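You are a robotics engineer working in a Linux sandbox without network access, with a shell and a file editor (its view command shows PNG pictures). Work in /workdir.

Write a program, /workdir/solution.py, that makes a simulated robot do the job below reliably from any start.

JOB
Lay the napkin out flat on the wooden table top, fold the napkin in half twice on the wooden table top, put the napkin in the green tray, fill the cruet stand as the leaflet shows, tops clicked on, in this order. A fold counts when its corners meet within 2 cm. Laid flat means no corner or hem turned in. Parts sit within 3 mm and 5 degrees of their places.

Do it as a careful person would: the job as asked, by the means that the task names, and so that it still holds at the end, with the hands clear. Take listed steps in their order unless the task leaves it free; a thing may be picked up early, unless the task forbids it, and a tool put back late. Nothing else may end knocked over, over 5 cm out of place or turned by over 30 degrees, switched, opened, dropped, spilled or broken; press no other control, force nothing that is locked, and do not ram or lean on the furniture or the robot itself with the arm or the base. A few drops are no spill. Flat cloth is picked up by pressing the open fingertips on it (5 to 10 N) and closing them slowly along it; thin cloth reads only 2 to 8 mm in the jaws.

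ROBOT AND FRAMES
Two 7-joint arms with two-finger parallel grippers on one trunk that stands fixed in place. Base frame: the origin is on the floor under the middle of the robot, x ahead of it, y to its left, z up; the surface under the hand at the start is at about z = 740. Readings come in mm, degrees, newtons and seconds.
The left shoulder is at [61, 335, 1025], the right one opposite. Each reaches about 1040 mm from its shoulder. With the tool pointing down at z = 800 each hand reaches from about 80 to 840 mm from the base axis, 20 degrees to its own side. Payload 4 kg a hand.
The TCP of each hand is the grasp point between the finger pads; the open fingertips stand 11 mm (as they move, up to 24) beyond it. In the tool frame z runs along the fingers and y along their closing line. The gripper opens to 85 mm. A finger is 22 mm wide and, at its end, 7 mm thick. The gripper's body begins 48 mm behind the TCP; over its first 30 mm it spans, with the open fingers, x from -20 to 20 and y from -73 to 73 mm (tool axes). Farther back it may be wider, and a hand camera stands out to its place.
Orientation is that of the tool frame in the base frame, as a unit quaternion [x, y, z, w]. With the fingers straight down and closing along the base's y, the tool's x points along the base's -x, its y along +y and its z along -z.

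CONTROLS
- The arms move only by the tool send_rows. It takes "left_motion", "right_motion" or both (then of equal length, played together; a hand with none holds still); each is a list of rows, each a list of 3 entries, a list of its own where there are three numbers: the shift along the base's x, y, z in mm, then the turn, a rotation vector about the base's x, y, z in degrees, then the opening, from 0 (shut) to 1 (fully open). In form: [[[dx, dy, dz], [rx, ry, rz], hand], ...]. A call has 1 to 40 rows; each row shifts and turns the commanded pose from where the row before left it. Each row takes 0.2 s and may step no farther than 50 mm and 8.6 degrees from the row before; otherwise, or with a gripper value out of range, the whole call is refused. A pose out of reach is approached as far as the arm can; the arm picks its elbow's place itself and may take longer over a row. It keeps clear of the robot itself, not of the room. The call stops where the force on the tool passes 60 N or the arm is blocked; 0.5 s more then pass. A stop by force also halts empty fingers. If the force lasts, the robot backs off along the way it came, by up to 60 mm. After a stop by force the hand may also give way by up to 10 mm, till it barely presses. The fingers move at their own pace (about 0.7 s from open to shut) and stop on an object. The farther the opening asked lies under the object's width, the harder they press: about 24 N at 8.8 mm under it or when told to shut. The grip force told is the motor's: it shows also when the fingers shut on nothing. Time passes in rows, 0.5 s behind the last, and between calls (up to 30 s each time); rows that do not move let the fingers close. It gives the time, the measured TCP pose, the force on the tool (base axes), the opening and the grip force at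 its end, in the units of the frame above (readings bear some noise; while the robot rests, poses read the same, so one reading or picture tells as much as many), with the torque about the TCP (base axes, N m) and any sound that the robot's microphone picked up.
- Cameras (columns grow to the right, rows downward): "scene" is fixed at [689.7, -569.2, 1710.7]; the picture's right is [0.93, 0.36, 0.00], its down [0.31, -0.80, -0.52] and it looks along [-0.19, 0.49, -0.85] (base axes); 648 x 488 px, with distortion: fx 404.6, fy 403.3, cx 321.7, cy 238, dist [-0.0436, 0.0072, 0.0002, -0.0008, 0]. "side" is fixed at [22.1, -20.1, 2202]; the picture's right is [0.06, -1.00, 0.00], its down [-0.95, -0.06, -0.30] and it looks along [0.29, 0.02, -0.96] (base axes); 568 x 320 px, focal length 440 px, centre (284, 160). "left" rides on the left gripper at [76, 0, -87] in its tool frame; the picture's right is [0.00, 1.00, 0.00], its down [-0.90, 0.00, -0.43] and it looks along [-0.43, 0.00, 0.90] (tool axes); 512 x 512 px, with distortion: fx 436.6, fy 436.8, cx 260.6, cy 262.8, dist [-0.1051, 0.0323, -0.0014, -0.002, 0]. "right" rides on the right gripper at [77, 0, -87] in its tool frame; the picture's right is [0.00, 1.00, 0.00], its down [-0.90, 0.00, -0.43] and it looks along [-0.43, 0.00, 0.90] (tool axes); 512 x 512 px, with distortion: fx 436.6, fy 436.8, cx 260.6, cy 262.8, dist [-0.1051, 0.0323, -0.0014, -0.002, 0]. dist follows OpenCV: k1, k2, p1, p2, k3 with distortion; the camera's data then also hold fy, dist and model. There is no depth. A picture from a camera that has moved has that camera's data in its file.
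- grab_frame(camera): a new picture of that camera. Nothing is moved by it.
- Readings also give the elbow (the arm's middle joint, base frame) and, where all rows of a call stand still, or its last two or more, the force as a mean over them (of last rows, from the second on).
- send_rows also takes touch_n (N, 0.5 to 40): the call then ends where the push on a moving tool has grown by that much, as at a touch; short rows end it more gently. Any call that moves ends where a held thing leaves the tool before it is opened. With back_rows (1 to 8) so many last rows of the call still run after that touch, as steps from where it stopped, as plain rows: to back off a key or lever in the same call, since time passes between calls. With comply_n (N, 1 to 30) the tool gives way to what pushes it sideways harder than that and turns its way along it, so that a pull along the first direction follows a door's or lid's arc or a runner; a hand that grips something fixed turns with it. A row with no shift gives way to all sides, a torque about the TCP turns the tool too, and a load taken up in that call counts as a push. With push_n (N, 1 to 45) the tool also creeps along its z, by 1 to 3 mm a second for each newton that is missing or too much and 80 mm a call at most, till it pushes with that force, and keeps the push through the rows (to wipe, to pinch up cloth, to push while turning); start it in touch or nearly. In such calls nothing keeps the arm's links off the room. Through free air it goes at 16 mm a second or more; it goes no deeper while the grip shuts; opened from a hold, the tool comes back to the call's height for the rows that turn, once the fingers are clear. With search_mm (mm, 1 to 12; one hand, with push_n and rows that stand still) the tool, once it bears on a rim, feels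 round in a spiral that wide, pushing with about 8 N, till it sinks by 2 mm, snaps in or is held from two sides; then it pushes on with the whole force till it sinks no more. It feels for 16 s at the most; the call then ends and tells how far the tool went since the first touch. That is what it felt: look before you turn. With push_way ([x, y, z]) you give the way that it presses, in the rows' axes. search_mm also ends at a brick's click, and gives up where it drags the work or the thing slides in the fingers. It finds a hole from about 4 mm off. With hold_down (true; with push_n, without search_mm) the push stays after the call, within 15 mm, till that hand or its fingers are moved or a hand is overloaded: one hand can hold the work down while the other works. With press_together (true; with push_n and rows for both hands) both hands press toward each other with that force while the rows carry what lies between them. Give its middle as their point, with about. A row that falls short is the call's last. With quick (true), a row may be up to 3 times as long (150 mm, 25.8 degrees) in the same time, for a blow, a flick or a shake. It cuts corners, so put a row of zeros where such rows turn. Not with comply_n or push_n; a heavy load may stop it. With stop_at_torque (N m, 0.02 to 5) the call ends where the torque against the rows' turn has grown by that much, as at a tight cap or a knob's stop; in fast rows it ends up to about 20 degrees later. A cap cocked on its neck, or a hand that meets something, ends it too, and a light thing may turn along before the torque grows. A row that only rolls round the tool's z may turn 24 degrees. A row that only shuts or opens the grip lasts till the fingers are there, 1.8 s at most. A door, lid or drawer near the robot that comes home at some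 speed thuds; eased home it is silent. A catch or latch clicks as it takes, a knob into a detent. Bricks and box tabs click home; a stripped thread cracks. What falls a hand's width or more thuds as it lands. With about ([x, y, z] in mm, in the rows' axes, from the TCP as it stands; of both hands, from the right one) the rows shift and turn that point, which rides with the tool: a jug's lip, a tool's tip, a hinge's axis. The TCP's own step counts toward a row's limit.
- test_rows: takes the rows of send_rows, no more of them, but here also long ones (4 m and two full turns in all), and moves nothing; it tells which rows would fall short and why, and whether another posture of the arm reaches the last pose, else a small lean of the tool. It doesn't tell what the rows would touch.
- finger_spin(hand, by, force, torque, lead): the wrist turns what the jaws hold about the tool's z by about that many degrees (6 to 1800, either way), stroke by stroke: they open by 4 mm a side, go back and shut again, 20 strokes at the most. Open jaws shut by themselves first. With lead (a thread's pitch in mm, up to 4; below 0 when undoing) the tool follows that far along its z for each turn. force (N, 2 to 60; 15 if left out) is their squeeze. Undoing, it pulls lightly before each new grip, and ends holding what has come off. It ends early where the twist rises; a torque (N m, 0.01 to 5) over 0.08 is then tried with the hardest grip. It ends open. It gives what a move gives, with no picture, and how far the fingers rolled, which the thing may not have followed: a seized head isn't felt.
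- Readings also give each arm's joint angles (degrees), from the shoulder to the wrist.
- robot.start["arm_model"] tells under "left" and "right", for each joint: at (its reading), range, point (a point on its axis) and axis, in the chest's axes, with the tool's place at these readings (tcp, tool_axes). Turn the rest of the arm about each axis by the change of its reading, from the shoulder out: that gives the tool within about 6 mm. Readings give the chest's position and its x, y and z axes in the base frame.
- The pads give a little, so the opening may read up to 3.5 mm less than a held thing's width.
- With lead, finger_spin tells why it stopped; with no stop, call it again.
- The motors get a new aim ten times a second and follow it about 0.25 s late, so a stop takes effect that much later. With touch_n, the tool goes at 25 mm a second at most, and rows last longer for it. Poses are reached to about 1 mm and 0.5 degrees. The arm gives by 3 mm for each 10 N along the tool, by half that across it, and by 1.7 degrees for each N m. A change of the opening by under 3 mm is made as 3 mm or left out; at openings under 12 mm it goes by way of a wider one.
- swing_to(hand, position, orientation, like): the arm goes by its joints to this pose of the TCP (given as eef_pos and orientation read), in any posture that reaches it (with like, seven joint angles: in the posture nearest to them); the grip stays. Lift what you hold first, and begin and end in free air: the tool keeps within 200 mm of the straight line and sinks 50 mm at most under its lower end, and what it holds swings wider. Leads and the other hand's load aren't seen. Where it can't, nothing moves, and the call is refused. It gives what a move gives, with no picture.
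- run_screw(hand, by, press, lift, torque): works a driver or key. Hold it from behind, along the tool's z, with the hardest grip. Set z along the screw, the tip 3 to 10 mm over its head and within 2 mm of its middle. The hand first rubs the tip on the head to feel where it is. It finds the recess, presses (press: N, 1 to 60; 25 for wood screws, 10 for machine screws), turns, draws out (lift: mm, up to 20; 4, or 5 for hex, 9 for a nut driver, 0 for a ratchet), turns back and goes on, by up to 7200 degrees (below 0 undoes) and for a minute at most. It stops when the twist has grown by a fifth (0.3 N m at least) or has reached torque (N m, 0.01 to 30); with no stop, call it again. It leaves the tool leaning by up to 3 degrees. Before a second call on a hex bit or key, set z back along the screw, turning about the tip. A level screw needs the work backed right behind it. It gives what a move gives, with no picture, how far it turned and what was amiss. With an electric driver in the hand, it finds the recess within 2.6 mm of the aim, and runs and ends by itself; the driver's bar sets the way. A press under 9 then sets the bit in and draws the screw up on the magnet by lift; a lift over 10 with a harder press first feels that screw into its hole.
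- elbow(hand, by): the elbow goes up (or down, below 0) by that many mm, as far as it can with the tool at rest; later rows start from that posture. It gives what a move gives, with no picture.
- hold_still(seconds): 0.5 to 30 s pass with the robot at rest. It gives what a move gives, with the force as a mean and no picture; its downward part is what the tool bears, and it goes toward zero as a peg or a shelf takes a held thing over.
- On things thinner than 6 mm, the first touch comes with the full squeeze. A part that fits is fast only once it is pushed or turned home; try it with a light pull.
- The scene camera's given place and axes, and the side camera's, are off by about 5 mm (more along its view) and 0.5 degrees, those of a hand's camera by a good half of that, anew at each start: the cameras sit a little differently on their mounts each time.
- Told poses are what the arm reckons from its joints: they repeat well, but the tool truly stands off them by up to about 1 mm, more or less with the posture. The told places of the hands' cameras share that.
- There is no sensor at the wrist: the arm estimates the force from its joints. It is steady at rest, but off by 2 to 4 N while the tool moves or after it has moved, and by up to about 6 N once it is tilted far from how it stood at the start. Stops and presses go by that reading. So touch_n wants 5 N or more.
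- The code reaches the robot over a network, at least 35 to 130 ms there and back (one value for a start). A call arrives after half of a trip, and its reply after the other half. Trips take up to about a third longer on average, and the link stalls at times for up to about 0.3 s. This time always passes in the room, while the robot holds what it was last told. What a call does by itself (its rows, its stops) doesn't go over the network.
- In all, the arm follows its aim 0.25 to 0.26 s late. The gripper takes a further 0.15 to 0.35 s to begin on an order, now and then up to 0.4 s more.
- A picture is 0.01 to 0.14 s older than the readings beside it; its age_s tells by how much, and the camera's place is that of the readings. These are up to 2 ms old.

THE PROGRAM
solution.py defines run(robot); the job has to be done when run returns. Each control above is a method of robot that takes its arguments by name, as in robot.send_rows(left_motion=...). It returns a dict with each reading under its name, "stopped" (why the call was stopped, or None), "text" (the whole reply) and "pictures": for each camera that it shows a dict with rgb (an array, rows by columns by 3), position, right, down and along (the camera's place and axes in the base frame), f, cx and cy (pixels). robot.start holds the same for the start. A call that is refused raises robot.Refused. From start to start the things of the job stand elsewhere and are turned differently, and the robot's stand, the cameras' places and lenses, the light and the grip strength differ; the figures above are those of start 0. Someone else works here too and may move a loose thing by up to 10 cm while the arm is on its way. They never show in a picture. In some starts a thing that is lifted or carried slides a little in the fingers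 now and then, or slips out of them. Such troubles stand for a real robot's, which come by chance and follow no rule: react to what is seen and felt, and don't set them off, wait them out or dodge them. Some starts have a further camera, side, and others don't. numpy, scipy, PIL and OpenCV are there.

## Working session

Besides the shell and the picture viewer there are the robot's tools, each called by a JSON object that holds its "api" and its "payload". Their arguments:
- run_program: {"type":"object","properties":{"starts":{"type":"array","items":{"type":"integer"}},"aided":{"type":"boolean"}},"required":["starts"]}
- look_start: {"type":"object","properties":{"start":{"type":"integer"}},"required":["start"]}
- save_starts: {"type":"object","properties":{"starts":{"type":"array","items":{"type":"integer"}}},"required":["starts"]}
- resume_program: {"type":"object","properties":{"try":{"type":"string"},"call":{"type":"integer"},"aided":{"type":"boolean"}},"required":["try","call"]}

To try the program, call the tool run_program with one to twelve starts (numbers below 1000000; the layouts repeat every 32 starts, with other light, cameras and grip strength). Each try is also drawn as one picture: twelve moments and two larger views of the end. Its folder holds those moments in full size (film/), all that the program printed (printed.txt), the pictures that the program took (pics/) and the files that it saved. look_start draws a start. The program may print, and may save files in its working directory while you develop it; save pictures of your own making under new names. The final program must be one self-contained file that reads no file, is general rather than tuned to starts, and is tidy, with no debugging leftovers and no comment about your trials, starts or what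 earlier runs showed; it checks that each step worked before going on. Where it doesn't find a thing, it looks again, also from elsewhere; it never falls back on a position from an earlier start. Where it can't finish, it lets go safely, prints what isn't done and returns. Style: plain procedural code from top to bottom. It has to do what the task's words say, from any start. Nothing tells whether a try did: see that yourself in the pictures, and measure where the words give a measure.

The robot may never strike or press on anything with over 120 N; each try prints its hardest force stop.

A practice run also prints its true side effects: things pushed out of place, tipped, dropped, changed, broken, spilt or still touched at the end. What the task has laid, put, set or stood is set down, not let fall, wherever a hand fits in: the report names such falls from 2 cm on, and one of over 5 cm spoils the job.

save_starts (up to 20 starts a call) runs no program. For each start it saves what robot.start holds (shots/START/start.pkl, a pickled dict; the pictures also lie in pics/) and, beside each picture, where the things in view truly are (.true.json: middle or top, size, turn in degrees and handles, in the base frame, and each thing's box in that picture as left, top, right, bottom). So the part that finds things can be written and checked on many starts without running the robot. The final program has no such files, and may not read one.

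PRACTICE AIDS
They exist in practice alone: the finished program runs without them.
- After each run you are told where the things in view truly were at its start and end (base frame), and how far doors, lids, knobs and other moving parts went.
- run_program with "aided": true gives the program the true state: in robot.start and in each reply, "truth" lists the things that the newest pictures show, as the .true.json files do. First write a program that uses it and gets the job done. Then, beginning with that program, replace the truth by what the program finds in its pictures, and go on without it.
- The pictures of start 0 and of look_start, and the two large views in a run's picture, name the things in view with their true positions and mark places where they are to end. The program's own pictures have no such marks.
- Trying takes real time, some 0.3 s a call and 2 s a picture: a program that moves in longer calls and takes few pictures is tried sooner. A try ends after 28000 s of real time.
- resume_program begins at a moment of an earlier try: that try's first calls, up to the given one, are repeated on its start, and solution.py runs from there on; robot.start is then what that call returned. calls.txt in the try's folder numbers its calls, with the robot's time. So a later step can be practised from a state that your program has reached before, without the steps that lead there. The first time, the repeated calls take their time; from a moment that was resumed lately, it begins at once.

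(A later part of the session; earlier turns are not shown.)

```bash
cd /workdir && cat dev/p4_survey.py dev/p5_parts.py
```

```text
# ---------------------------------------------------------------- keeping track of things

# The least score at which a thing counts as seen.
SURE = {"cruet": 0.4, "shaker": 0.42, "top": 0.62, "pourer": 0.5, "stand": 0.16}
# Places over the table, from the board's middle, from which the right camera looks for things.
VIEWPOINTS = [(40, -220), (40, 120), (-90, -60), (190, -120), (-90, -330), (20, 330), (190, -380)]
REST = {"left": np.array([480.0, 400.0, 1050.0]), "right": np.array([480.0, -430.0, 1050.0])}


def wound_up(hand):
    joints = reading(hand, "joint angles")
    return min(joints[1], joints[5]) < 0 or abs(joints[4]) > 100


def unwind(hand, point, axes):
    """Takes an arm by its joints into a plain posture; False if it finds no way there."""
    try:
        state["reply"] = state["robot"].swing_to(hand=hand, position=point.tolist(), like=[0, 20, 0, 80, 0, 80, 0],
                                                 orientation=Rotation.from_matrix(axes).as_quat().tolist())
    except state["robot"].Refused:
        return False
    return True


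def rest(hand):
    """Takes an empty hand to its place of rest, and its arm back to a plain posture if it has wound itself up."""
    state["grip"][hand] = FULL_OPENING
    stuck = travel(hand, REST[hand], tool_axes(0.0))
    if stuck:
        withdraw(hand, max(1020 - position(hand)[2], 0))
    if (stuck or wound_up(hand)) and position(hand)[2] > 960:
        if any(unwind(hand, REST[hand] + [3 * lean, 0, 3 * lean], tool_axes(0.0, (lean, 0))) for lean in (0, 15, 30, 45, 60)):
            travel(hand, REST[hand], tool_axes(0.0))


def view_from(hand, xy, away=490.0, yaw=None):
    """A picture of a place on the table from as nearly straight above as the arm allows."""
    state["grip"][hand] = FULL_OPENING
    outward = direction(bearing(hand, xy))
    for tilt in sorted(range(-45, 46, 5), key=abs):
        lean = -outward * tilt
        pose = looking_down(at_height(xy, TABLE) - away * tool_axes(0.0, lean)[:, 2], heading(outward) if yaw is None else yaw, lean)
        if comfortable(hand, *pose) and hand_room([pose], FULL_OPENING) > 20 and not travel(hand, *pose):
            break
    return look(hand)


def view_aslant(hand, picture):
    """A second picture of what a picture shows, from some way to one side."""
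    aim = on_level(picture, [picture["cx"], picture["cy"]], TABLE)[0]
    for side in (90, 45, 270, 135, 315, 0, 180, 225):
        along = turn(at_height(direction(side + 90), 0) * 20) @ picture["along"]
        pose = looking_down(aim - along * 520, 0.0, unit(along[:2]) * np.degrees(np.arccos(-along[2])))
        if comfortable(hand, *pose) and hand_room([pose], FULL_OPENING) > 20 and not travel(hand, *pose):
            break
    return look(hand)


def look_closely(point, yaw, ignore=(), load=None):
    """A slanting picture of a point from the nearest that has room, with the camera on the side `yaw` if it can be."""
    poses = []
    for aside in sorted(range(-180, 180, 30), key=abs):
        for away in (170, 230):
            axes = tool_axes(yaw + aside)
            for _ in range(3):
                axes = eased("right", point - axes @ [-40, 0, away], axes)[1]
            pose = point - axes @ [-40, 0, away], axes
            if comfortable("right", *pose):
                too_steep = unit(pose[0] + axes @ CAMERA_IN_TOOL - point)[2] > direction(14)[0]
                poses.append((min(hand_room([pose], state["grip"]["right"], ignore, load), 20) - 8 * too_steep, pose))
    for _, pose in sorted(poses, key=lambda entry: -entry[0])[:6]:
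        stopped = travel("right", *pose, ignore=ignore, load=load)
        if stopped != OUT_OF_REACH:
            if stopped and load is not None:
                raise Lost
            return look("right")
    raise Unfinished("a thing lies out of the right hand's reach")


def without_placed(picture):
    """The picture, with the parts that are in their places blanked out."""
    clear = picture["clear"].copy()
    for name in state["placed"]:
        rims = [circles([seat_of(name)], radius_of(name), seat_of(name)[2] + up)[0] for up in (0, height_of(name))]
        cv2.fillConvexPoly(clear, cv2.convexHull(project(picture, np.vstack(rims)).astype(np.int32)), 0)
    return dict(picture, clear=clear)


def sightings(pictures, name, doubt=0.0, known=()):
    """The places where the pictures show a loose part of this name's kind: the known ones, then the surest first."""
    pictures = [without_placed(picture) for picture in pictures]
    places = [middle_of(name)[:2]] if name in state else []
    places += [place for picture in pictures for place in likely_places(picture, name)]
    avoid = [(state["stand"]["foot"], STAND[0] / 2)] if "stand" in state and KINDS[name] in ("top", "pourer") else []
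    found = list(known)
    for part in find_part(pictures, name, places, avoid):
        part["middle"] = part["foot"] + part["axis"] * MIDDLE[KINDS[name]]
        if part["score"] > SURE[KINDS[name]] - doubt and all(distance(part["middle"], other["middle"]) > 16 for other in found):
            found.append(part)
    return found


def twin_of(name):
    return next((other for other in KINDS if other != name and KINDS[other] == KINDS[name] and name.split()[1] == other.split()[1]
                 and KINDS[name] in ("top", "pourer")), None)


def note_parts(pictures, doubt):
    """Notes where the pictures show the parts that are still loose. With some doubt allowed, it only looks for the missing ones."""
    loose = [name for name in KINDS if name not in state["placed"]]
    for name in loose:
        twins = [other for other in loose if other in (name, twin_of(name))]
        if name == twins[0]:
            found = [state[other] for other in twins if other in state and doubt]
            for views, allowed in ((pictures, doubt), (pictures[-1:], doubt - 0.09)):
                if len(found) < len(twins):
                    found = sightings(views, name, allowed, found)
            for other in twins:
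                state.pop(other, None)
            state.update(zip(twins, found))


def note_stand(stand):
    """Keeps the count of the wells as the stand is seen anew."""
    if "stand" in state:
        stand["yaw"] = state["stand"]["yaw"] + wrap(stand["yaw"] - state["stand"]["yaw"], 90)
    state["stand"] = stand
    for name in state["placed"]:
        state[name] = {"foot": seat_of(name), "axis": UP}


def survey(wanted=(), pictures=()):
    """Looks over the table, and on from other places as long as a part or a wanted thing is missing."""
    pictures = list(pictures)
    for count, offset in enumerate(VIEWPOINTS):
        pictures.append(view_from("right", state["board"]["foot"][:2] + offset))
        if count > 0:
            stand = search_stand(pictures)
            if stand["score"] > SURE["stand"]:
                note_stand(stand)
            note_parts(pictures, 0.015 * (count - 1))
            if all(name in state for name in [*wanted, *KINDS]):
                return
    if any(name not in state for name in wanted):
        raise Unfinished("not found: " + ", ".join(name for name in wanted if name not in state))


def first_look():
    """Finds the board, the tray and the leaflet from high above, then all the loose things."""
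    follow(path_to({"left": (np.array([450.0, 200.0, 1200.0]), tool_axes(bearing("left", [450, 200]))),
                    "right": (np.array([450.0, -450.0, 1200.0]), tool_axes(bearing("right", [450, -450])))}))
    for hand in HANDS:
        raise_elbow(hand)
    pictures = []
    for x, left, right in ((570, 130, -500), (600, 230, -380), (570, 40, -600)):
        follow(path_to({"left": looking_down(np.array([x, left, 1400.0])), "right": looking_down(np.array([x, right, 1400.0]))}))
        pictures += [look(hand) for hand in HANDS]
        state["board"] = find_patch(pictures, "grey", BOARD, TABLE + BOARD[2], np.array([500, -375]), 200, (-4, 0, 4))
        near = state["board"]["foot"][:2] + [-80, 610]
        state["tray"] = find_patch(pictures, "tray", TRAY, TABLE + TRAY[2] - 2, near, 150, range(-30, 31, 5))
        state["leaflet"] = find_leaflet(pictures)
        if all(state[name]["score"] > 0.45 for name in ("board", "tray", "leaflet")):
            break
    else:
        raise Unfinished("the board, the tray or the leaflet was not found")
    rest("left")
    survey((), pictures)


def locate(name, yaw):
    """Fixes the place of a loose part from close by; searches for it if it is no longer where it was."""
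    state["grip"]["right"] = FULL_OPENING
    for _ in range(5):
        if name not in state:
            survey([name])
        expected, twin = middle_of(name), twin_of(name)
        found = sightings([look_closely(expected, yaw)], name)
        if twin in state and len(found) == 1 and distance(found[0]["middle"], middle_of(twin)) < 12 < distance(found[0]["middle"], expected):
            found = []
        if not found:
            del state[name]
            yaw += 75
            continue
        found.sort(key=lambda part: distance(part["middle"], expected))
        state[name] = found[0]
        if len(found) > 1 and twin and twin not in state["placed"]:
            state[twin] = found[1]
        if distance(found[0]["middle"], expected) < 35:
            return
    raise Unfinished(f"the {name} was not found")


def locate_stand(yaw, ignore=(), load=None):
    """Fixes the stand's place from close by; with a load in the hand it only notes a clear change."""
    for _ in range(4):
        expected = state["stand"]
        pictures = [look_closely(expected["foot"] + UP * (STAND[2] + 40 * bool(state["placed"])), yaw, ignore, load)]
        stand = find_stand(pictures, grid_about(expected["foot"], 8, 4, expected["yaw"] + np.arange(-4, 5, 4)))
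        wider = find_stand(pictures, grid_about(expected["foot"], 112, 7, range(0, 90, 9))) if stand["score"] < 0.22 else stand
        if wider["score"] > max(stand["score"] + 0.05, SURE["stand"]):
            note_stand(wider)
        elif stand["score"] > SURE["stand"] or load is not None:
            if load is None:
                note_stand(stand)
            return
        else:
            survey()
            yaw += 60
    raise Unfinished("the stand was not found")


# ---------------------------------------------------------------- handling the parts

# The leaflet, seen from above: oil, cheese, chili and vinegar stand anticlockwise in the wells.
WELLS = {"oil cruet": 0, "cheese shaker": 1, "chili shaker": 2, "vinegar cruet": 3}
CAPS = {"first pourer": "oil cruet", "second pourer": "vinegar cruet", "first top": "cheese shaker", "second top": "chili shaker"}
# Where the fingers cross a part's axis, how far their tips pass it, and how deep the part goes into its place.
GRIP = {"cruet": (56.0, 10.0), "shaker": (46.0, 10.0), "pourer": (9.0, 7.0), "top": (8.0, 5.5)}
SINKS = {"cruet": WELL_DEPTH, "shaker": WELL_DEPTH, "pourer": 10.0, "top": 10.0}
# The least score at which a part counts as seen in its place.
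SEATED = {"cruet": 0.38, "shaker": 0.4, "pourer": 0.33, "top": 0.7}


def seat_of(name):
    """Where the foot of a part belongs."""
    if name in CAPS:
        return seat_of(CAPS[name]) + UP * (height_of(CAPS[name]) - SINKS[KINDS[name]])
    stand = state["stand"]
    well = stand["foot"][:2] + direction(stand["yaw"] + 45 + 90 * WELLS[name]) * WELL_SPACING / np.sqrt(2)
    return at_height(well, stand["foot"][2] + STAND[2] - SINKS[KINDS[name]])


def tilt_of(axis):
    return np.degrees(np.arccos(np.clip(axis[2], -1, 1)))


def ways_to_take(axis, to_set_upright):
    """Orientations of the hand that close squarely on a part, with how awkward each is."""
    toward, tilt = heading(axis), tilt_of(axis)
    if tilt < 45:
        tipped = turn(unit(np.cross(UP, axis)) * tilt)
        return [(abs(pitch) / 2, tipped @ tool_axes(yaw, direction(yaw) * pitch))
                for yaw in range(0, 360, 15) for pitch in (0, 10, -10, 20, -20, 30, -30)]
    if to_set_upright:
        return [((tilt - lean) / 15, tool_axes(yaw, -direction(toward) * lean))
                for yaw in (toward, toward + 180) for lean in (0, 15, 30, 45, 60) if tilt - lean < 100]
    return [(abs(pitch) / 6 + abs(roll) / 2, turn(axis * roll) @ tool_axes(yaw, direction(yaw) * pitch))
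            for yaw in (toward, toward + 180) for pitch in (0, 15, -15, 30, -30) for roll in (0, 8, -8, 16, -16)]


def as_held(name, part, point, axes):
    """A part in the frame of the hand that has closed on it, with balls that cover it."""
    foot, axis = (part["foot"] - point) @ axes * [1, 0, 1], unit(part["axis"] @ axes * [1, 0, 1])
    load = [(*(foot + axis * along), radius) for radius, low, high in SHAPES[KINDS[name]]
            for along in np.linspace(low + min(radius, high - low) / 2, high - 3, 4)]
    return {"name": name, "foot": foot, "axis": axis, "load": np.array(load)}


def pose_to_put(held, foot, yaw, lying=False):
    """The hand's pose that has the held part's foot at a point, upright or lying."""
    pitch = np.degrees(np.arctan2(held["axis"][0], -held["axis"][2]))
    axes = tool_axes(yaw, direction(yaw) * (pitch - lying * np.copysign(90, pitch)))
    return foot - axes @ held["foot"], axes


def can_stand(held):
    """Whether the held part could be set upright on the table."""
    return held["name"] not in CAPS and held["axis"][2] < -0.6


def yaws_to_seat(held):
    """The yaws at which the hand has room to set the held part in its place, the best first."""
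    name, plans = held["name"], []
    for yaw in range(0, 360, 15):
        point, axes = pose_to_put(held, seat_of(name), yaw)
        poses = [(point + UP * up, axes) for up in (0, 30, 70)]
        if all(comfortable("right", *pose) for pose in poses):
            room = hand_room(poses, 2 * radius_of(name) + 12, [name, CAPS.get(name)])
            plans += [(abs(wrap(yaw - bearing("right", point))) / 40 - min(room, 12), yaw)] * (room > 0)
    return [yaw for _, yaw in sorted(plans)]


def plan_grasps(name, part, to_set_upright):
    """Poses and openings that take a part, those with the most room about first."""
    along, past = GRIP[KINDS[name]]
    width = 2 * radius_of(name)
    to_turn_up = to_set_upright and tilt_of(part["axis"]) > 45
    plans = []
    for awkward, axes in ways_to_take(part["axis"], to_set_upright):
        point = part["foot"] + part["axis"] * along + axes[:, 2] * (past - fingertip_reach(width))
        if not comfortable("right", point, axes):
            continue
        if to_turn_up and len(yaws_to_seat(as_held(name, part, point, axes))) < 2:
            if not can_stand(as_held(name, part, point, axes)):
                continue
            awkward += 12
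        twist = abs(wrap(yaw_and_lean(axes)[0] - bearing("right", point)))
        options = []
        for spare in (22, 11):
            lift = max(2.0 - min(floor_room(point, axes, width), floor_room(point, axes, width + spare)), 0)
            poses = [eased("right", point + UP * (lift + up), axes) for up in (0, 20, 50, 100)]
            room = hand_room(poses, width + spare, [name])
            if room > (2 if to_turn_up else -3) and lift < 9:
                options.append((awkward + twist / 40 + 1.5 * lift - min(room, 10) - spare / 4, poses[0], width + spare))
        plans += sorted(options, key=lambda plan: plan[0])[:1]
    return [plan[1:] for plan in sorted(plans, key=lambda plan: plan[0])]


def take(name, to_set_upright):
    """Closes the hand on a part and lifts it a little. Returns how it sits in the hand, or None if it is not to be had."""
    part = state[name]
    top = max(part["foot"][2], (part["foot"] + part["axis"] * height_of(name))[2]) + radius_of(name) * np.hypot(*part["axis"][:2])
    for (point, axes), width in plan_grasps(name, part, to_set_upright)[:6]:
        state["grip"]["right"] = width
        above = eased("right", at_height(point, max(top + 36, point[2] + 25)), axes)
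        if not travel("right", *above) and in_reach(path_to({"right": (point, axes)})):
            if move("right", point + UP * 14, axes, speed=10):
                raise Lost
            if not move("right", point, axes, speed=5, touch_n=9) or position("right")[2] < point[2] + 3:
                break
            move("right", *above, speed=10)
    else:
        return None
    set_grip(["right"], [0])
    if not -(11 if KINDS[name] == "pourer" else 4.5) < opening("right") - 2 * radius_of(name) < 2.5:
        raise Lost
    held = state["held"] = as_held(name, part, position("right"), orientation("right"))
    carry_on(shift(["right"], UP * 18, 8))
    return held


def carry_on(stopped):
    """Ends the carrying of a thing that is no longer in the hand, or has run into something."""
    if stopped or opening("right") < 12:
        raise Lost


def let_go(held):
    del state["held"]
    set_grip(["right"], [2 * radius_of(held["name"]) + 12])
    withdraw("right", 55)


def put_down(held, point, axes):
    """Sets the held part down with the hand at a pose; False if the arm cannot get there."""
    name = held["name"]
    stopped = travel("right", point + UP * 28, axes, 35, [name], held["load"])
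    if stopped == OUT_OF_REACH:
        return False
    carry_on(stopped)
    move("right", point - UP * 12, speed=4, touch_n=6)
    point, axes = position("right"), orientation("right")
    state[name] = {"foot": point + axes @ held["foot"], "axis": axes @ held["axis"]}
    let_go(held)
    return True


def set_aside(held, clear_of_work=None):
    """Puts the held part down in a free place: a bottle upright if the grip allows it, else as it was taken."""
    name = held["name"]
    lying = tilt_of(state[name]["axis"]) > 45 and not can_stand(held)
    radius = height_of(name) / 2 + 8 if lying else radius_of(name)
    for spot in free_spots(middle_of(name), radius, [name], clear_of_work and clear_of_work + radius)[:400:4]:
        for yaw in yaw_and_lean(orientation("right"))[0] + np.array([0, 45, -45, 90, -90]):
            axis = pose_to_put(held, spot, yaw, lying)[1] @ held["axis"]
            pose = pose_to_put(held, spot + lying * (UP * radius_of(name) - axis * height_of(name) / 2), yaw, lying)
            if comfortable("right", *pose) and hand_room([pose], 2 * radius_of(name) + 12, [name]) > 5 and put_down(held, *pose):
                return
    raise Unfinished(f"there is no free place for the {name}")


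def lay_ready(held):
    """Lays the held part where, and the way round that, the hand can take it to set it upright."""
    name = held["name"]
    for spot in free_spots(state["board"]["foot"] + [-20, 230, 0], height_of(name) / 2 + 8, [name])[:600:20]:
        for toward in sorted(range(-180, 180, 20), key=lambda toward: abs(wrap(toward - bearing("right", spot) + 100))):
            axis = at_height(direction(toward), 0)
            part = {"foot": spot + UP * radius_of(name) - axis * height_of(name) / 2, "axis": axis}
            pose = pose_to_put(held, part["foot"], toward + 180 * (held["axis"][0] < 0), lying=True)
            if comfortable("right", *pose) and len(plan_grasps(name, part, True)) > 1 and put_down(held, *pose):
                return
    set_aside(held)
    raise Unfinished(f"there is no room to set the {name} upright")


def pick_up(name, to_set_upright):
    """Takes a loose part; one that lies badly for being set upright is first laid ready."""
    for _ in range(3):
        if wound_up("right"):
            rest("right")
        if name not in state:
            survey([name])
        plans = plan_grasps(name, state[name], False)
        locate(name, yaw_and_lean(plans[0][0][1])[0] if plans else bearing("right", middle_of(name)))
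        held = take(name, to_set_upright)
        if held:
            return held
        held = to_set_upright and tilt_of(state[name]["axis"]) > 45 and take(name, False)
        if not held:
            break
        lay_ready(held)
    raise Unfinished(f"the hand cannot get at the {name}")


def foot_height(held):
    return (position("right") + orientation("right") @ held["foot"])[2]


def hover_over_seat(held, offset):
    """Brings the held part just over its place. Returns the hand's yaw there, or None."""
    name = held["name"]
    for yaw in yaws_to_seat(held)[:6]:
        entry = seat_of(name) + offset + UP * SINKS[KINDS[name]]
        stopped = travel("right", *pose_to_put(held, entry + UP * 28, yaw), 30, [name], held["load"])
        if stopped != OUT_OF_REACH:
            carry_on(stopped)
            if in_reach(path_to({"right": pose_to_put(held, seat_of(name), yaw)})):
                return yaw
    return None


def fit_in(held):
    """Lowers the held part into its well or onto its bottle, and lets go only when it is in.

    It may have slid in the fingers, so it also counts as in once it has sunk well below where it met the rim.
    """
    name = held["name"]
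    sinks, touches = SINKS[KINDS[name]], []
    for attempt in range(3):
        locate_stand((yaws_to_seat(held) + [0])[0], [name], held["load"])
        seat, offset = seat_of(name), at_height(direction(180 * attempt) * 2.5 * (attempt > 0), 0)
        yaw = hover_over_seat(held, offset)
        if yaw is None:
            break
        move("right", *pose_to_put(held, seat + offset - UP * 10, yaw), speed=4, touch_n=7)
        touches.append(foot_height(held) - seat[2])
        if touches[-1] > max(0.2 * sinks, max(touches) - 0.8 * sinks) and opening("right") > 12:
            set_grip(["right"], [state["grip"]["right"]] * 5, push_n=10, search_mm=5, push_way=[0, 0, -1])
        carry_on(None)
        if -8.5 < foot_height(held) - seat[2] < max(0.28 * sinks, max(touches) - 0.72 * sinks):
            return let_go(held)
        carry_on(shift(["right"], UP * 40, 10))
    raise Lost


def press_home(name):
    """Presses a pourer or top with the fingertips until it clicks."""
    seat, clicks = seat_of(name), state["clicks"]
    point = seat + UP * (SHAPES[KINDS[name]][0][2] + fingertip_reach(14))
    options = [eased("right", point, tool_axes(yaw))[1] for yaw in bearing("right", seat) + np.arange(-90, 91, 15)]
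    options.sort(key=lambda axes: -hand_room([(point, axes)], 14, [name, CAPS[name]]))
    state["grip"]["right"] = 14.0
    if all(travel("right", point + UP * 40, axes) for axes in options):
        raise Unfinished(f"the hand cannot get at the {name} to press it on")
    move("right", point + UP * 8, speed=10)
    move("right", point - UP * 5, speed=4, touch_n=6)
    for force in (25, 35, 44):
        if state["clicks"] == clicks and abs(position("right")[2] - point[2]) < 16:
            set_grip(["right"], [14] * 6, push_n=force)
    withdraw("right", 55)


def recover(from_rest):
    """Sets down what the hand still has, lifts it and looks over the table anew."""
    if "held" in state and opening("right") > 12:
        try:
            set_aside(state["held"])
        except (Lost, Unfinished):
            shift(["right"], UP * (TABLE + 20 - position("right")[2]), 5, touch_n=6)
    state.pop("held", None)
    set_grip(["right"], [min(max(opening("right") + 12, 50), FULL_OPENING)])
    withdraw("right", 60, 15)
    state["reply"] = state["robot"].hold_still(seconds=1.5)
    if from_rest:
        rest("right")
    survey()


def persist(step, *arguments):
    """Takes a step anew after a miss or a slip, and from the arm's plain posture where it found no way."""
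    setbacks = 0
    while True:
        try:
            return step(*arguments)
        except (Lost, Unfinished) as reason:
            setbacks += 1 if isinstance(reason, Lost) else 3
            if setbacks > 8:
                raise Unfinished(str(reason) or "it was missed or lost again and again") from reason
            recover(isinstance(reason, Unfinished))


def sits_in_place(name):
    """Whether any of a few looks from outside the stand shows the part in its place."""
    seat, kind = seat_of(name), KINDS[name]
    feet = seat + np.mgrid[-4:5, -4:5, :1].reshape(3, -1).T
    for aside in (0, 60, -60):
        picture = look_closely(seat + UP * MIDDLE[kind], heading(seat - state["stand"]["foot"]) + aside)
        match, in_view = part_match(picture, name, feet, np.tile(UP, (len(feet), 1)), 1.0)
        if (match * (in_view > 0.5)).max() > SEATED[kind]:
            return True
    return False


def note_placed(name):
    state["placed"].append(name)
    state[name] = {"foot": seat_of(name), "axis": UP}


def mount(name):
    """Puts a part in its place. A bottle has to be seen there, and a pourer or top has to be heard to click."""
    held = name not in state["placed"] and pick_up(name, True)
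    clicks = state["clicks"]
    if held:
        fit_in(held)
        note_placed(name)
    for _ in range(3):
        if name in CAPS and state["clicks"] == clicks:
            press_home(name)
        locate_stand(yaw_and_lean(orientation("right"))[0])
        if name in CAPS and state["clicks"] > clicks:
            return
        if not sits_in_place(name):
            state["placed"].remove(name)
            del state[name]
            survey()
            if name in state or name in CAPS:
                raise Lost
            note_placed(name)
        if name not in CAPS:
            return
    raise Unfinished(f"the {name} did not click on")


def in_work_area(name):
    part = state[name]
    ends = np.array([part["foot"], part["foot"] + part["axis"] * height_of(name)])
    return outside_work_area(ends[:, :2]).min() < radius_of(name) + (45 if ends[:, 2].max() > TABLE + 60 else 12)


def park_part(name):
    if name in state and in_work_area(name):
        set_aside(pick_up(name, False), 50)


def stand_is_parked():
    stand = state["stand"]
    corners = stand["foot"][:2] + direction(stand["yaw"] + 45 + np.arange(4) * 90).T * STAND[0] / np.sqrt(2)
    level = board_distance(stand["foot"][:2]) < -25 or board_distance(corners).min() > 2 and board_distance(stand["foot"][:2]) > 68
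    return level and outside_work_area(corners).min() > 5 and 355 < distance(stand["foot"], SHOULDER["right"]) < 560


def lower_stand(spots, axes, hold, load):
    """Lowers the held stand at the first of the spots that is in reach. False if something there bears it up."""
    for spot in spots:
        if travel("right", spot + UP * (hold + 32), axes, 20, ["stand"], load) != OUT_OF_REACH:
            break
    shift(["right"], UP * (TABLE + hold - 8 - position("right")[2]), 4, touch_n=6)
    return position("right")[2] - hold < floor_at(position("right")) + 10


def park_stand():
    """Takes the stand by two opposite wells and sets it level, clear of the work area."""
    for _ in range(4):
        point = state["stand"]["foot"] + UP * 31
        poses = [eased("right", point, tool_axes(state["stand"]["yaw"] + 45 + 90 * quarter)) for quarter in range(4)]
        poses = [pose for pose in poses if comfortable("right", *pose)]
        axes = max(poses, key=lambda pose: min(hand_room([pose], FULL_OPENING, ["stand"]), 12)
                   - abs(wrap(yaw_and_lean(pose[1])[0] - bearing("right", point))) / 40)[1]
        state["grip"]["right"] = FULL_OPENING
        locate_stand(yaw_and_lean(axes)[0])
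        if stand_is_parked():
            return
        stand = state["stand"]
        yaw = stand["yaw"] + 45 + 90 * round((yaw_and_lean(axes)[0] - stand["yaw"] - 45) / 90)
        point, axes = eased("right", stand["foot"] + UP * 31, tool_axes(yaw))
        point = at_height(point - 20 * axes[:, 2], point[2])
        if travel("right", point + UP * 35, axes):
            raise Lost
        move("right", point + UP * 12, speed=10)
        move("right", point, speed=5, touch_n=8)
        if position("right")[2] > point[2] + 4:
            raise Lost
        set_grip(["right"], [0])
        if abs(opening("right") - 50.5) > 4:
            raise Lost
        hold = position("right")[2] - stand["foot"][2]
        load = np.array([(x, y, hold - 16, 15) for x in range(-80, 81, 16) for y in range(-80, 81, 16) if abs(x) + abs(y) <= 80], float)
        carry_on(shift(["right"], UP * 16, 8))
        level = lower_stand(free_spots(stand["foot"], 94, ["stand"], 105)[:200:20], axes, hold, load)
        if not level:
            lower_stand([stand["foot"]], axes, hold, load)
        stand["foot"] = position("right") - UP * hold
        set_grip(["right"], [62])
        withdraw("right", 50)
        if not level:
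            survey()
    raise Unfinished("the stand could not be set aside")


def fill_stand():
    """The leaflet's order: cruets, shakers, pourers, tops."""
    rest("left")
    survey()
    persist(park_stand)
    for name in KINDS:
        if name in CAPS and CAPS[name] not in state["placed"]:
            print(f"Not done: mounting the {name} (its bottle is not in the stand)")
        else:
            attempt(f"mounting the {name}", persist, mount, name)
```

```bash
cd /workdir && cat dev/p8_job.py dev/p9_run.py dev/build.sh dev/ed.py; cat dev/x5.py
```

```text
# ---------------------------------------------------------------- the job

def clear_work_area():
    """Moves the bottles and the stand out of the strip where the napkin is to be spread."""
    if "stand" not in state:
        uncover_stand()
        rest("left")
    for name in KINDS:
        attempt(f"moving the {name} aside", persist, park_part, name)
    uncover_stand()
    rest("left")
    persist(park_stand)


def let_go_safely():
    """Sets down whatever the hands still hold and lifts them."""
    for hand in HANDS:
        if state["grip"][hand] == 0:
            shift([hand], UP * (TABLE + 15 - position(hand)[2]), 8, touch_n=7)
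            set_grip([hand], [min(opening(hand) + 24, FULL_OPENING)])
            withdraw(hand, 70)
    state.pop("held", None)


def attempt(what, step, *arguments):
    """Takes a step of the job; where it fails, lets go and tells what is not done."""
    try:
        step(*arguments)
    except (Unfinished, state["robot"].Refused) as reason:
        print(f"Not done: {what} ({reason})")
        let_go_safely()
        return False
    return True


def run(robot):
    state.update(robot=robot, reply=robot.start, grip=dict.fromkeys(HANDS, FULL_OPENING), cameras={}, placed=[], clicks=0,
                 random=np.random.default_rng(0))
    if attempt("any of the job", first_look):
        attempt("clearing a place for the napkin", clear_work_area)
        attempt("the napkin", do_napkin)
        attempt("the cruet stand", fill_stand)
        for hand in HANDS:
            rest(hand)
#!/bin/bash
# build.sh [experiment]: assembles solution.py
cd /workdir
if [ -n "$1" ]; then cat dev/p[0-8]*.py dev/xlib.py dev/$1.py > solution.py; else cat dev/p[0-9]*.py > solution.py; fi
python3 -m py_compile solution.py && wc -l solution.py
def edit(f):
    global s,F
    F='/workdir/dev/'+f; s=open(F).read()
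def save(): open(F,'w').write(s)
def rep(a,b):
    global s
    assert s.count(a)==1,(s.count(a),a)
    s=s.replace(a,b)
def block(start,end,new):
    global s
    i=s.index(start); j=s.index(end,i) if end else len(s)
    s=s[:i]+new+s[j:]
def run(robot):
    xinit(robot); napkin_traces(); globals().update(print=lambda *a,**k:(LOG.write(' '.join(map(str,a))+'\n'),LOG.flush()))
    f=choose_holds
    def capped(*a):
        if state['reply']['clock']>CAP: raise Unfinished('time cap')
        return f(*a)
    globals()['choose_holds']=capped
    h=fold_first
    def first(*a):
        if state['reply']['clock']>CAP+40: raise Unfinished('time cap')
        return h(*a)
    globals()['fold_first']=first
    trace('survey',lambda r,*a:log('  known',{k[:3]+k.split()[-1][0]:(*np.round(state[k]['foot'][:2]).astype(int).tolist(),round(float(state[k].get('score',0)),2)) for k in ['stand',*KINDS] if k in state and k not in state['placed']}))
    if guarded(first_look):
        for step in (clear_work_area,do_napkin,fill_stand): guarded(step) or let_go_safely()
        for h_ in HANDS: rest(h_)
CAP=520
```

```bash
cd /workdir && sed -n 222,298p dev/p7_napkin.py; cat dev/p6_cloth.py
```

```text
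    return holds


def fetch_napkin(shape):
    """Lifts the napkin with one hand off whatever it lies on and lays it lengthwise in the free strip."""
    ways = []
    for hold, _ in possible_holds(shape):
        on_tray = np.abs(local(state["tray"], at_height(hold["point"], 0))[:2]).max() < TRAY[0] / 2
        tip, worth = at_height(hold["point"], floor_at(hold["point"]) + 5 * on_tray), hold["worth"] + 0.08 * state["random"].normal()
        for hand in HANDS:
            for way in (1, -1):
                yaw = heading(-way * hold["inward"])
                ways.append((strain(hand, tip_pose(hand, tip, yaw), PINCH_WIDTH) + (hand == "right") - 15 * worth, hand, tip, yaw, way))
    _, hand, tip, yaw, way = min(ways, key=lambda entry: entry[0])
    if hand == "right":
        rest("left")
    if pinch({hand: tip_pose(hand, tip, yaw)}, PINCH_WIDTH):
        turns, (start, end) = {hand: (0.0, 0.0, 0.0)}, laying_line(way)
        lifted = tip[:2] + (shape["cells"].mean(0) - tip[:2]) * 0.6
        follow(route([{hand: tip_pose(hand, at_height(lifted, TABLE + 370), yaw)}, pair_at(start, TABLE + 370, 0, 0, turns)], 35))
        lay_down(start, end, TABLE + 10, 335, 0, 0, turns)
        clear_off([hand])


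def share_a_hem(first, second):
    """Whether two holds are corners whose stripes tell that one hem runs between them."""
    return bool(first["red"] and second["red"]) and first["red"][0] == second["red"][0] and first["red"][1] != second["red"][1]


def ways_to_hold(shape):
    """Pairs of places to lift the napkin by, with their worth: best are two of its corners that share a hem."""
    holds, ways = possible_holds(shape), []
    for first, _ in holds:
        for _, second in holds:
            between = second["point"] - first["point"]
            if 135 < np.linalg.norm(between) < NAPKIN - 40:
                facing = (first["along"] - second["along"]) @ unit(between) / 2
                worth = first["worth"] + second["worth"] + (0.3 + open_share(shape) ** 2) * facing + np.linalg.norm(between) / 600
                ways.append((worth + 0.35 * share_a_hem(first, second), first, second))
    return ways


def plan_spreading(left, right):
    """How the hands pinch at two places and which way they then draw the napkin out, and the cost of it."""
    between = left["point"] - right["point"]
    plan = {"middle": (left["point"] + right["point"]) / 2, "angle": heading(between), "span": np.linalg.norm(between), "off": {},
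            "holds": {"left": left, "right": right}}
    yaws, bulk = {}, 0.0
    for hand, hold in zip(HANDS, (left, right)):
        swing = wrap(heading(hold["along"]) + SIDE[hand] * 90 - bearing(hand, hold["point"]))
        plan["off"][hand] = np.clip(swing, -135, 135) - swing
        yaws[hand] = [bearing(hand, hold["point"]) + np.clip(swing, -135, 135) - plan["angle"]]
        bulk += hold["inward"] @ direction(heading(hold["along"]) + SIDE[hand] * 90)
    plan["way"] = 1 if bulk < -0.5 else -1
    plan["z"] = max(floor_at(left["point"]), floor_at(right["point"]))
    cost, plan["turns"] = plan_pair([(plan["middle"], plan["z"], plan["angle"])], plan["span"], yaws, PINCH_WIDTH)
    crossed = max(abs(wrap(plan["angle"] - 90)) - 95, 0)
    return cost + sum(map(abs, plan["off"].values())) / 12 + crossed / 8 + 2 * (plan["way"] < 0), plan


def choose_holds(shape, boldness):
    """The best plan to spread the napkin, or None; the bolder, the more of a chance the lesser ones get."""
    ways = [(worth + boldness * state["random"].normal(), first, second) for worth, first, second in ways_to_hold(shape)]
    plans = []
    for worth, first, second in sorted(ways, key=lambda way: -way[0])[:60]:
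        for holds in ((first, second), (second, first)):
            if holds[0]["point"][1] > holds[1]["point"][1] - 90 and all(cost > -worth for cost, _ in plans):
                cost, plan = plan_spreading(*holds)
                plans += [(cost / 15 - worth, plan)] * int(cost < 14)
    return min(plans, key=lambda entry: entry[0])[1] if plans else None


def spread(plan):
    """Lifts the napkin by two places, draws it taut and lays it down again. False if the hands found no hold."""
    span, turns, way = plan["span"], plan["turns"], plan["way"]
    if not pinch(pair_at(plan["middle"], plan["z"], plan["angle"], span, turns), PINCH_WIDTH):
        return False


# ---------------------------------------------------------------- seeing the napkin

# The napkin's side, its stripes and the narrower stripe along each hem.
NAPKIN, STRIPE, HEM_STRIPE = 312.0, 14.65, 9.5


def napkin_shape(pictures, middle, z=TABLE + 1):
    """The napkin as seen from straight above: its outline, anticlockwise, and its cells of one mm. None if not in view."""
    red, places = plan_view(pictures, "red", middle, 360, z, 1)
    free = on_table(places)
    red = (free & (red > 0.5)).astype(np.uint8)
    checks = cv2.morphologyEx(red, cv2.MORPH_CLOSE, disc(31))
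    cloth, pale = (plan_view(pictures, name, middle, 360, z, 1)[0] for name in ("cloth", "paleness"))
    cloth = (cloth > 0.5) & (pale > 0.7 * np.median(np.r_[pale[red > 0], 0]))
    rim = cv2.dilate(red, disc(31)) & cloth & (board_distance(places[..., :2]) > 1)
    rim[rim > 0] = room_at(places[rim > 0], ["tray"]) > 3
    count, labels, sizes, _ = cv2.connectedComponentsWithStats(cv2.morphologyEx(checks | rim, cv2.MORPH_OPEN, disc(5)))
    if count < 2 or sizes[1:, cv2.CC_STAT_AREA].max() < 5000:
        return None
    mask = ndimage.binary_fill_holes(labels == 1 + np.argmax(sizes[1:, cv2.CC_STAT_AREA]))
    border = max(cv2.findContours(mask.astype(np.uint8), cv2.RETR_EXTERNAL, cv2.CHAIN_APPROX_NONE)[0], key=len)[:, 0]
    line = ndimage.gaussian_filter1d(places[border[:, 1], border[:, 0], :2], 1.5, axis=0, mode="wrap")
    if cv2.contourArea(line.astype(np.float32), oriented=True) < 0:
        line = line[::-1]
    return {"outline": line, "cells": places[mask][:, :2], "z": z}


def add_relief(shape, second):
    """Notes how high the napkin stands everywhere: at that level its checks agree between its picture and a second one."""
    levels, likeness = np.arange(-8.0, 56.0), []
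    for z in levels:
        views = [plan_view([picture], "light", shape["cells"].mean(0), 250, TABLE + z, 2) for picture in (shape["picture"], second)]
        one, other = (view - blurred(view, 2.4) for view, _ in views)
        likeness.append(blurred(one * other, 2.4) / np.sqrt((blurred(one ** 2, 2.4) + 2e-4) * (blurred(other ** 2, 2.4) + 2e-4)))
    shape["relief"] = np.where(np.max(likeness, 0) > 0.55, levels[np.argmax(likeness, 0)], 20).astype(np.float32)
    shape["origin"] = shape["cells"].mean(0) - 250
    shape["relief"] -= min(bulge(shape, shape["cells"][::5], 5), 5)
    for picture in (shape["picture"], second):
        seen = sample(picture["clear"], project(picture, views[0][1] - UP * levels[-1]))
        shape["relief"][ndimage.minimum_filter(seen, 17) < 0.5] = 3


def bulge(shape, points, percent=85):
    """How high the napkin stands at the highest of some points. A single layer lies flat; a fold stands up as a roll."""
    return float(np.percentile(sample(shape["relief"], (points - shape["origin"])[:, ::-1] / 2), percent))


def check_likeness(redness, stripes):
    """How like each row of samples is to each of the check patterns; these are told as stripe numbers along both threads."""
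    patterns = np.array([0.0, 0.4, 1.0])[(np.floor(stripes) % 2).sum(-1).astype(int)]
    redness, patterns = (layer - layer.mean(1, keepdims=True) for layer in (redness, patterns))
    return redness @ patterns.T / np.outer(np.linalg.norm(redness, axis=1) + 0.1, np.linalg.norm(patterns, axis=1))


def hem_match(picture, point, along, inward):
    """How well the napkin's edge has the stripes of a hem about a point. Along a fold they run askew or begin elsewhere."""
    patch = np.mgrid[-18:19:3, 2:23:2.5].reshape(2, -1).T
    places = point + (patch + np.array([[0, -2], [0, 0], [0, 2]])[:, None]) @ np.array([along, inward])
    redness = sample(softened(picture, "redness", 0.5), project(picture, np.insert(places, 2, TABLE + 1, axis=-1)))
    return check_likeness(redness, (patch - [0, HEM_STRIPE]) / STRIPE + np.mgrid[0:2:0.2, 0:2].reshape(2, -1).T[:, None]).max()


def about_corners(picture, name, sigma, values, points, z):
    """A cue at points that are told along the two hems of corners (x, y, heading of the first hem)."""
    places = np.insert(values[:, None, :2], 2, z, axis=-1) + points @ turn(np.outer(values[:, 2], -UP))[:, :2]
    return sample(softened(picture, name, sigma / 2), project(picture, places))


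def checks_match(picture, values, sigma, z):
    """How well the checks inside corners match, for each colouring of the stripes at their two hems."""
    patch = np.mgrid[2:39:3, 2:39:3].reshape(2, -1).T
    stripes = (patch - HEM_STRIPE) / STRIPE + 1 + np.array([(0, 0), (0, 1), (1, 0), (1, 1)])[:, None]
    return check_likeness(about_corners(picture, "redness", sigma, values, patch, z), stripes)


def corner_match(picture, values, sigma):
    """How well corners match that have cloth inside their hems and none outside."""
    steps = np.arange(2.0, 39.0, 3.0)
    hems = [np.vstack([np.c_[steps, 0 * steps + side], np.c_[0 * steps + side, steps]]) for side in (2.0, -2.0)]
    inside, outside = (about_corners(picture, "cloth", sigma, values, points, TABLE + 2) for points in hems)
    return checks_match(picture, values, sigma, TABLE + 2) * np.maximum((inside - outside).mean(1, keepdims=True), 0)


def corner_near(picture, point, yaw, reach):
    """The best match for a corner of the napkin near a point: its place, its two hems, their colours and its score."""
    guesses = grid_about(point, reach, 3, yaw + np.arange(-20, 21, 5))
    values, score = best_fit(lambda values, sigma: corner_match(picture, values, sigma).max(1), guesses, [1.5, 1.5, 3])
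    second_is_red, first_is_red = divmod(int(corner_match(picture, values[None], 1.0).argmax()), 2)
    return {"point": values[:2], "hems": direction(values[2] + np.array([0, 90])).T, "red": (first_is_red, second_is_red), "score": score}


def true_corners(shape):
    """The corners of the outline, each with how well it has the stripes of the napkin's own corners."""
    line = shape["outline"]
    ahead, behind = (np.roll(line, step, axis=0) - line for step in (-22, 22))
    angle = (heading(behind.T) - heading(ahead.T)) % 360
    sharpest = np.nonzero((angle == ndimage.minimum_filter1d(angle, 31, mode="wrap")) & (angle < 135))[0]
    return [corner_near(shape["picture"], line[index], heading(ahead[index]) + angle[index] / 2 - 45, 6) for index in sharpest]


def as_rectangle(shape):
    """Straight lines through the outline's four sides: their corners, anticlockwise from the near right, their lengths and its worst stray."""
    line = shape["outline"]
    corners = cv2.boxPoints(cv2.minAreaRect(line.astype(np.float32))).astype(float)
    corners = corners[np.argsort(heading((corners - corners.mean(0)).T))]
    for _ in range(3):
        sides = []
        for first, second in zip(corners, np.roll(corners, -1, axis=0)):
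            along = unit(second - first)
            share, off = (line - first) @ along / distance(first, second), (line - first) @ [-along[1], along[0]]
            near = line[(share > 0.08) & (share < 0.92) & (np.abs(off) < 40)]
            vx, vy, x, y = cv2.fitLine(np.vstack([near, first, second]).astype(np.float32), cv2.DIST_HUBER, 2, 0.01, 0.01)[:, 0]
            sides.append([vy, -vx, vy * x - vx * y])
        corners = np.array([np.linalg.lstsq(pair[:, :2], pair[:, 2], rcond=None)[0]
                            for pair in np.stack([np.roll(sides, 1, axis=0), sides], 1)])
    stray = max(abs(cv2.pointPolygonTest(corners.astype(np.float32), point.tolist(), True)) for point in line[::3])
    gaps = np.linalg.norm(line[:, None] - corners, axis=2).min(0)
    return corners, np.linalg.norm(np.roll(corners, -1, axis=0) - corners, axis=1), max(stray, gaps.max() - 3)


def open_share(shape):
    return len(shape["cells"]) / NAPKIN ** 2


def free_tips(shape):
    """For each corner of the spread napkin, its tip if that is pointed and lies flat on the table, or else None."""
    corners, line, tips = as_rectangle(shape)[0], shape["outline"], []
    for corner in corners:
        outward = unit(corner - corners.mean(0))
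        index = np.argmax(line @ outward)
        ahead, behind = (unit(line[(index + step) % len(line)] - line[index]) for step in (15, -15))
        height = bulge(shape, line[index] - outward * 9 + np.mgrid[-4:5:2, -4:5:2].reshape(2, -1).T, 50)
        tips.append(line[index] if ahead @ behind > direction(122)[0] and height < 9 else None)
    return tips


def nothing_turned_in(shape, deepest_dent):
    """Whether the spread napkin shows its own corners and hems. Opposite hems differ in colour; one turned in shows the wrong one."""
    rough, _, stray = as_rectangle(shape)
    corners = [corner_near(shape["picture"], point, heading(after - point), 9) for point, after in zip(rough, np.roll(rough, -1, axis=0))]
    points, reds = (np.array([corner[key] for corner in corners]) for key in ("point", "red"))
    colours_fit = all(reds[:, 0] == np.roll(reds[:, 1], -1)) and all(reds[:, 0] != np.roll(reds[:, 0], 2))
    dent = max(cv2.pointPolygonTest(points.astype(np.float32), point.tolist(), True) for point in shape["outline"][::3])
    shortest = np.linalg.norm(points - np.roll(points, 1, axis=0), axis=1).min()
    return colours_fit and min(corner["score"] for corner in corners) > 0.22 and max(dent, stray + 2) < deepest_dent and shortest > NAPKIN - 16


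def hem_middle(picture, first, second):
    """The napkin's own middle on the side from one corner to the next: the nearest place where its stripes change."""
    along, middle = unit(second - first), (first + second) / 2
    offsets, depths = np.arange(-2 * STRIPE, 2 * STRIPE, 0.5), np.arange(3, 3 + 2 * STRIPE)
    places = at_height(middle, TABLE + 1) + offsets[:, None, None] * at_height(along, 0) + depths[:, None] * np.cross(UP, at_height(along, 0))
    profile = sample(softened(picture, "redness", 0.5), project(picture, places)).mean(1)
    reddest = np.angle((profile - profile.mean()) @ np.exp(1j * np.pi * offsets / STRIPE)) * STRIPE / np.pi
    return middle + along * wrap(reddest + STRIPE / 2, STRIPE)


def corner_gap(shape, red, loose):
    """How far apart the corners of the twice folded napkin lie. The top one is found by its checks, the others by where they jut out."""
    corners, sides, stray = as_rectangle(shape)
    corner, yaw = corners[loose], heading(corners[loose - 2] - corners[loose]) - 45
    hems = direction(yaw + np.array([0, 90])).T
    middle, line = corner + np.array([9, 9]) @ hems, (shape["outline"] - corner) @ hems.T
    if stray > 18 or np.abs(sides - NAPKIN / 2 - 4).max() > 20:
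        return np.inf

    def score(values, sigma):
        too_far = np.abs((values[:, :2] - middle) @ hems.T).max(1) > STRIPE
        return checks_match(shape["picture"], values, sigma, shape["z"] + 5)[:, red[0] + 2 * red[1]] - too_far

    top, match = best_fit(score, grid_about(middle, 18, 3, yaw + np.arange(-15, 16, 5)), [1.5, 1.5, 3])
    along, across = hems @ (top[:2] - corner) - line[np.linalg.norm(line, axis=1) < 45].min(0)
    too_long, too_wide = np.ptp(line[line[:, 1] < 45, 0]) - NAPKIN / 2, np.ptp(line[line[:, 0] < 45, 1]) - NAPKIN / 2
    return float(np.hypot(max(along, too_long), max(across, too_wide))) if match > 0.75 else np.inf
```

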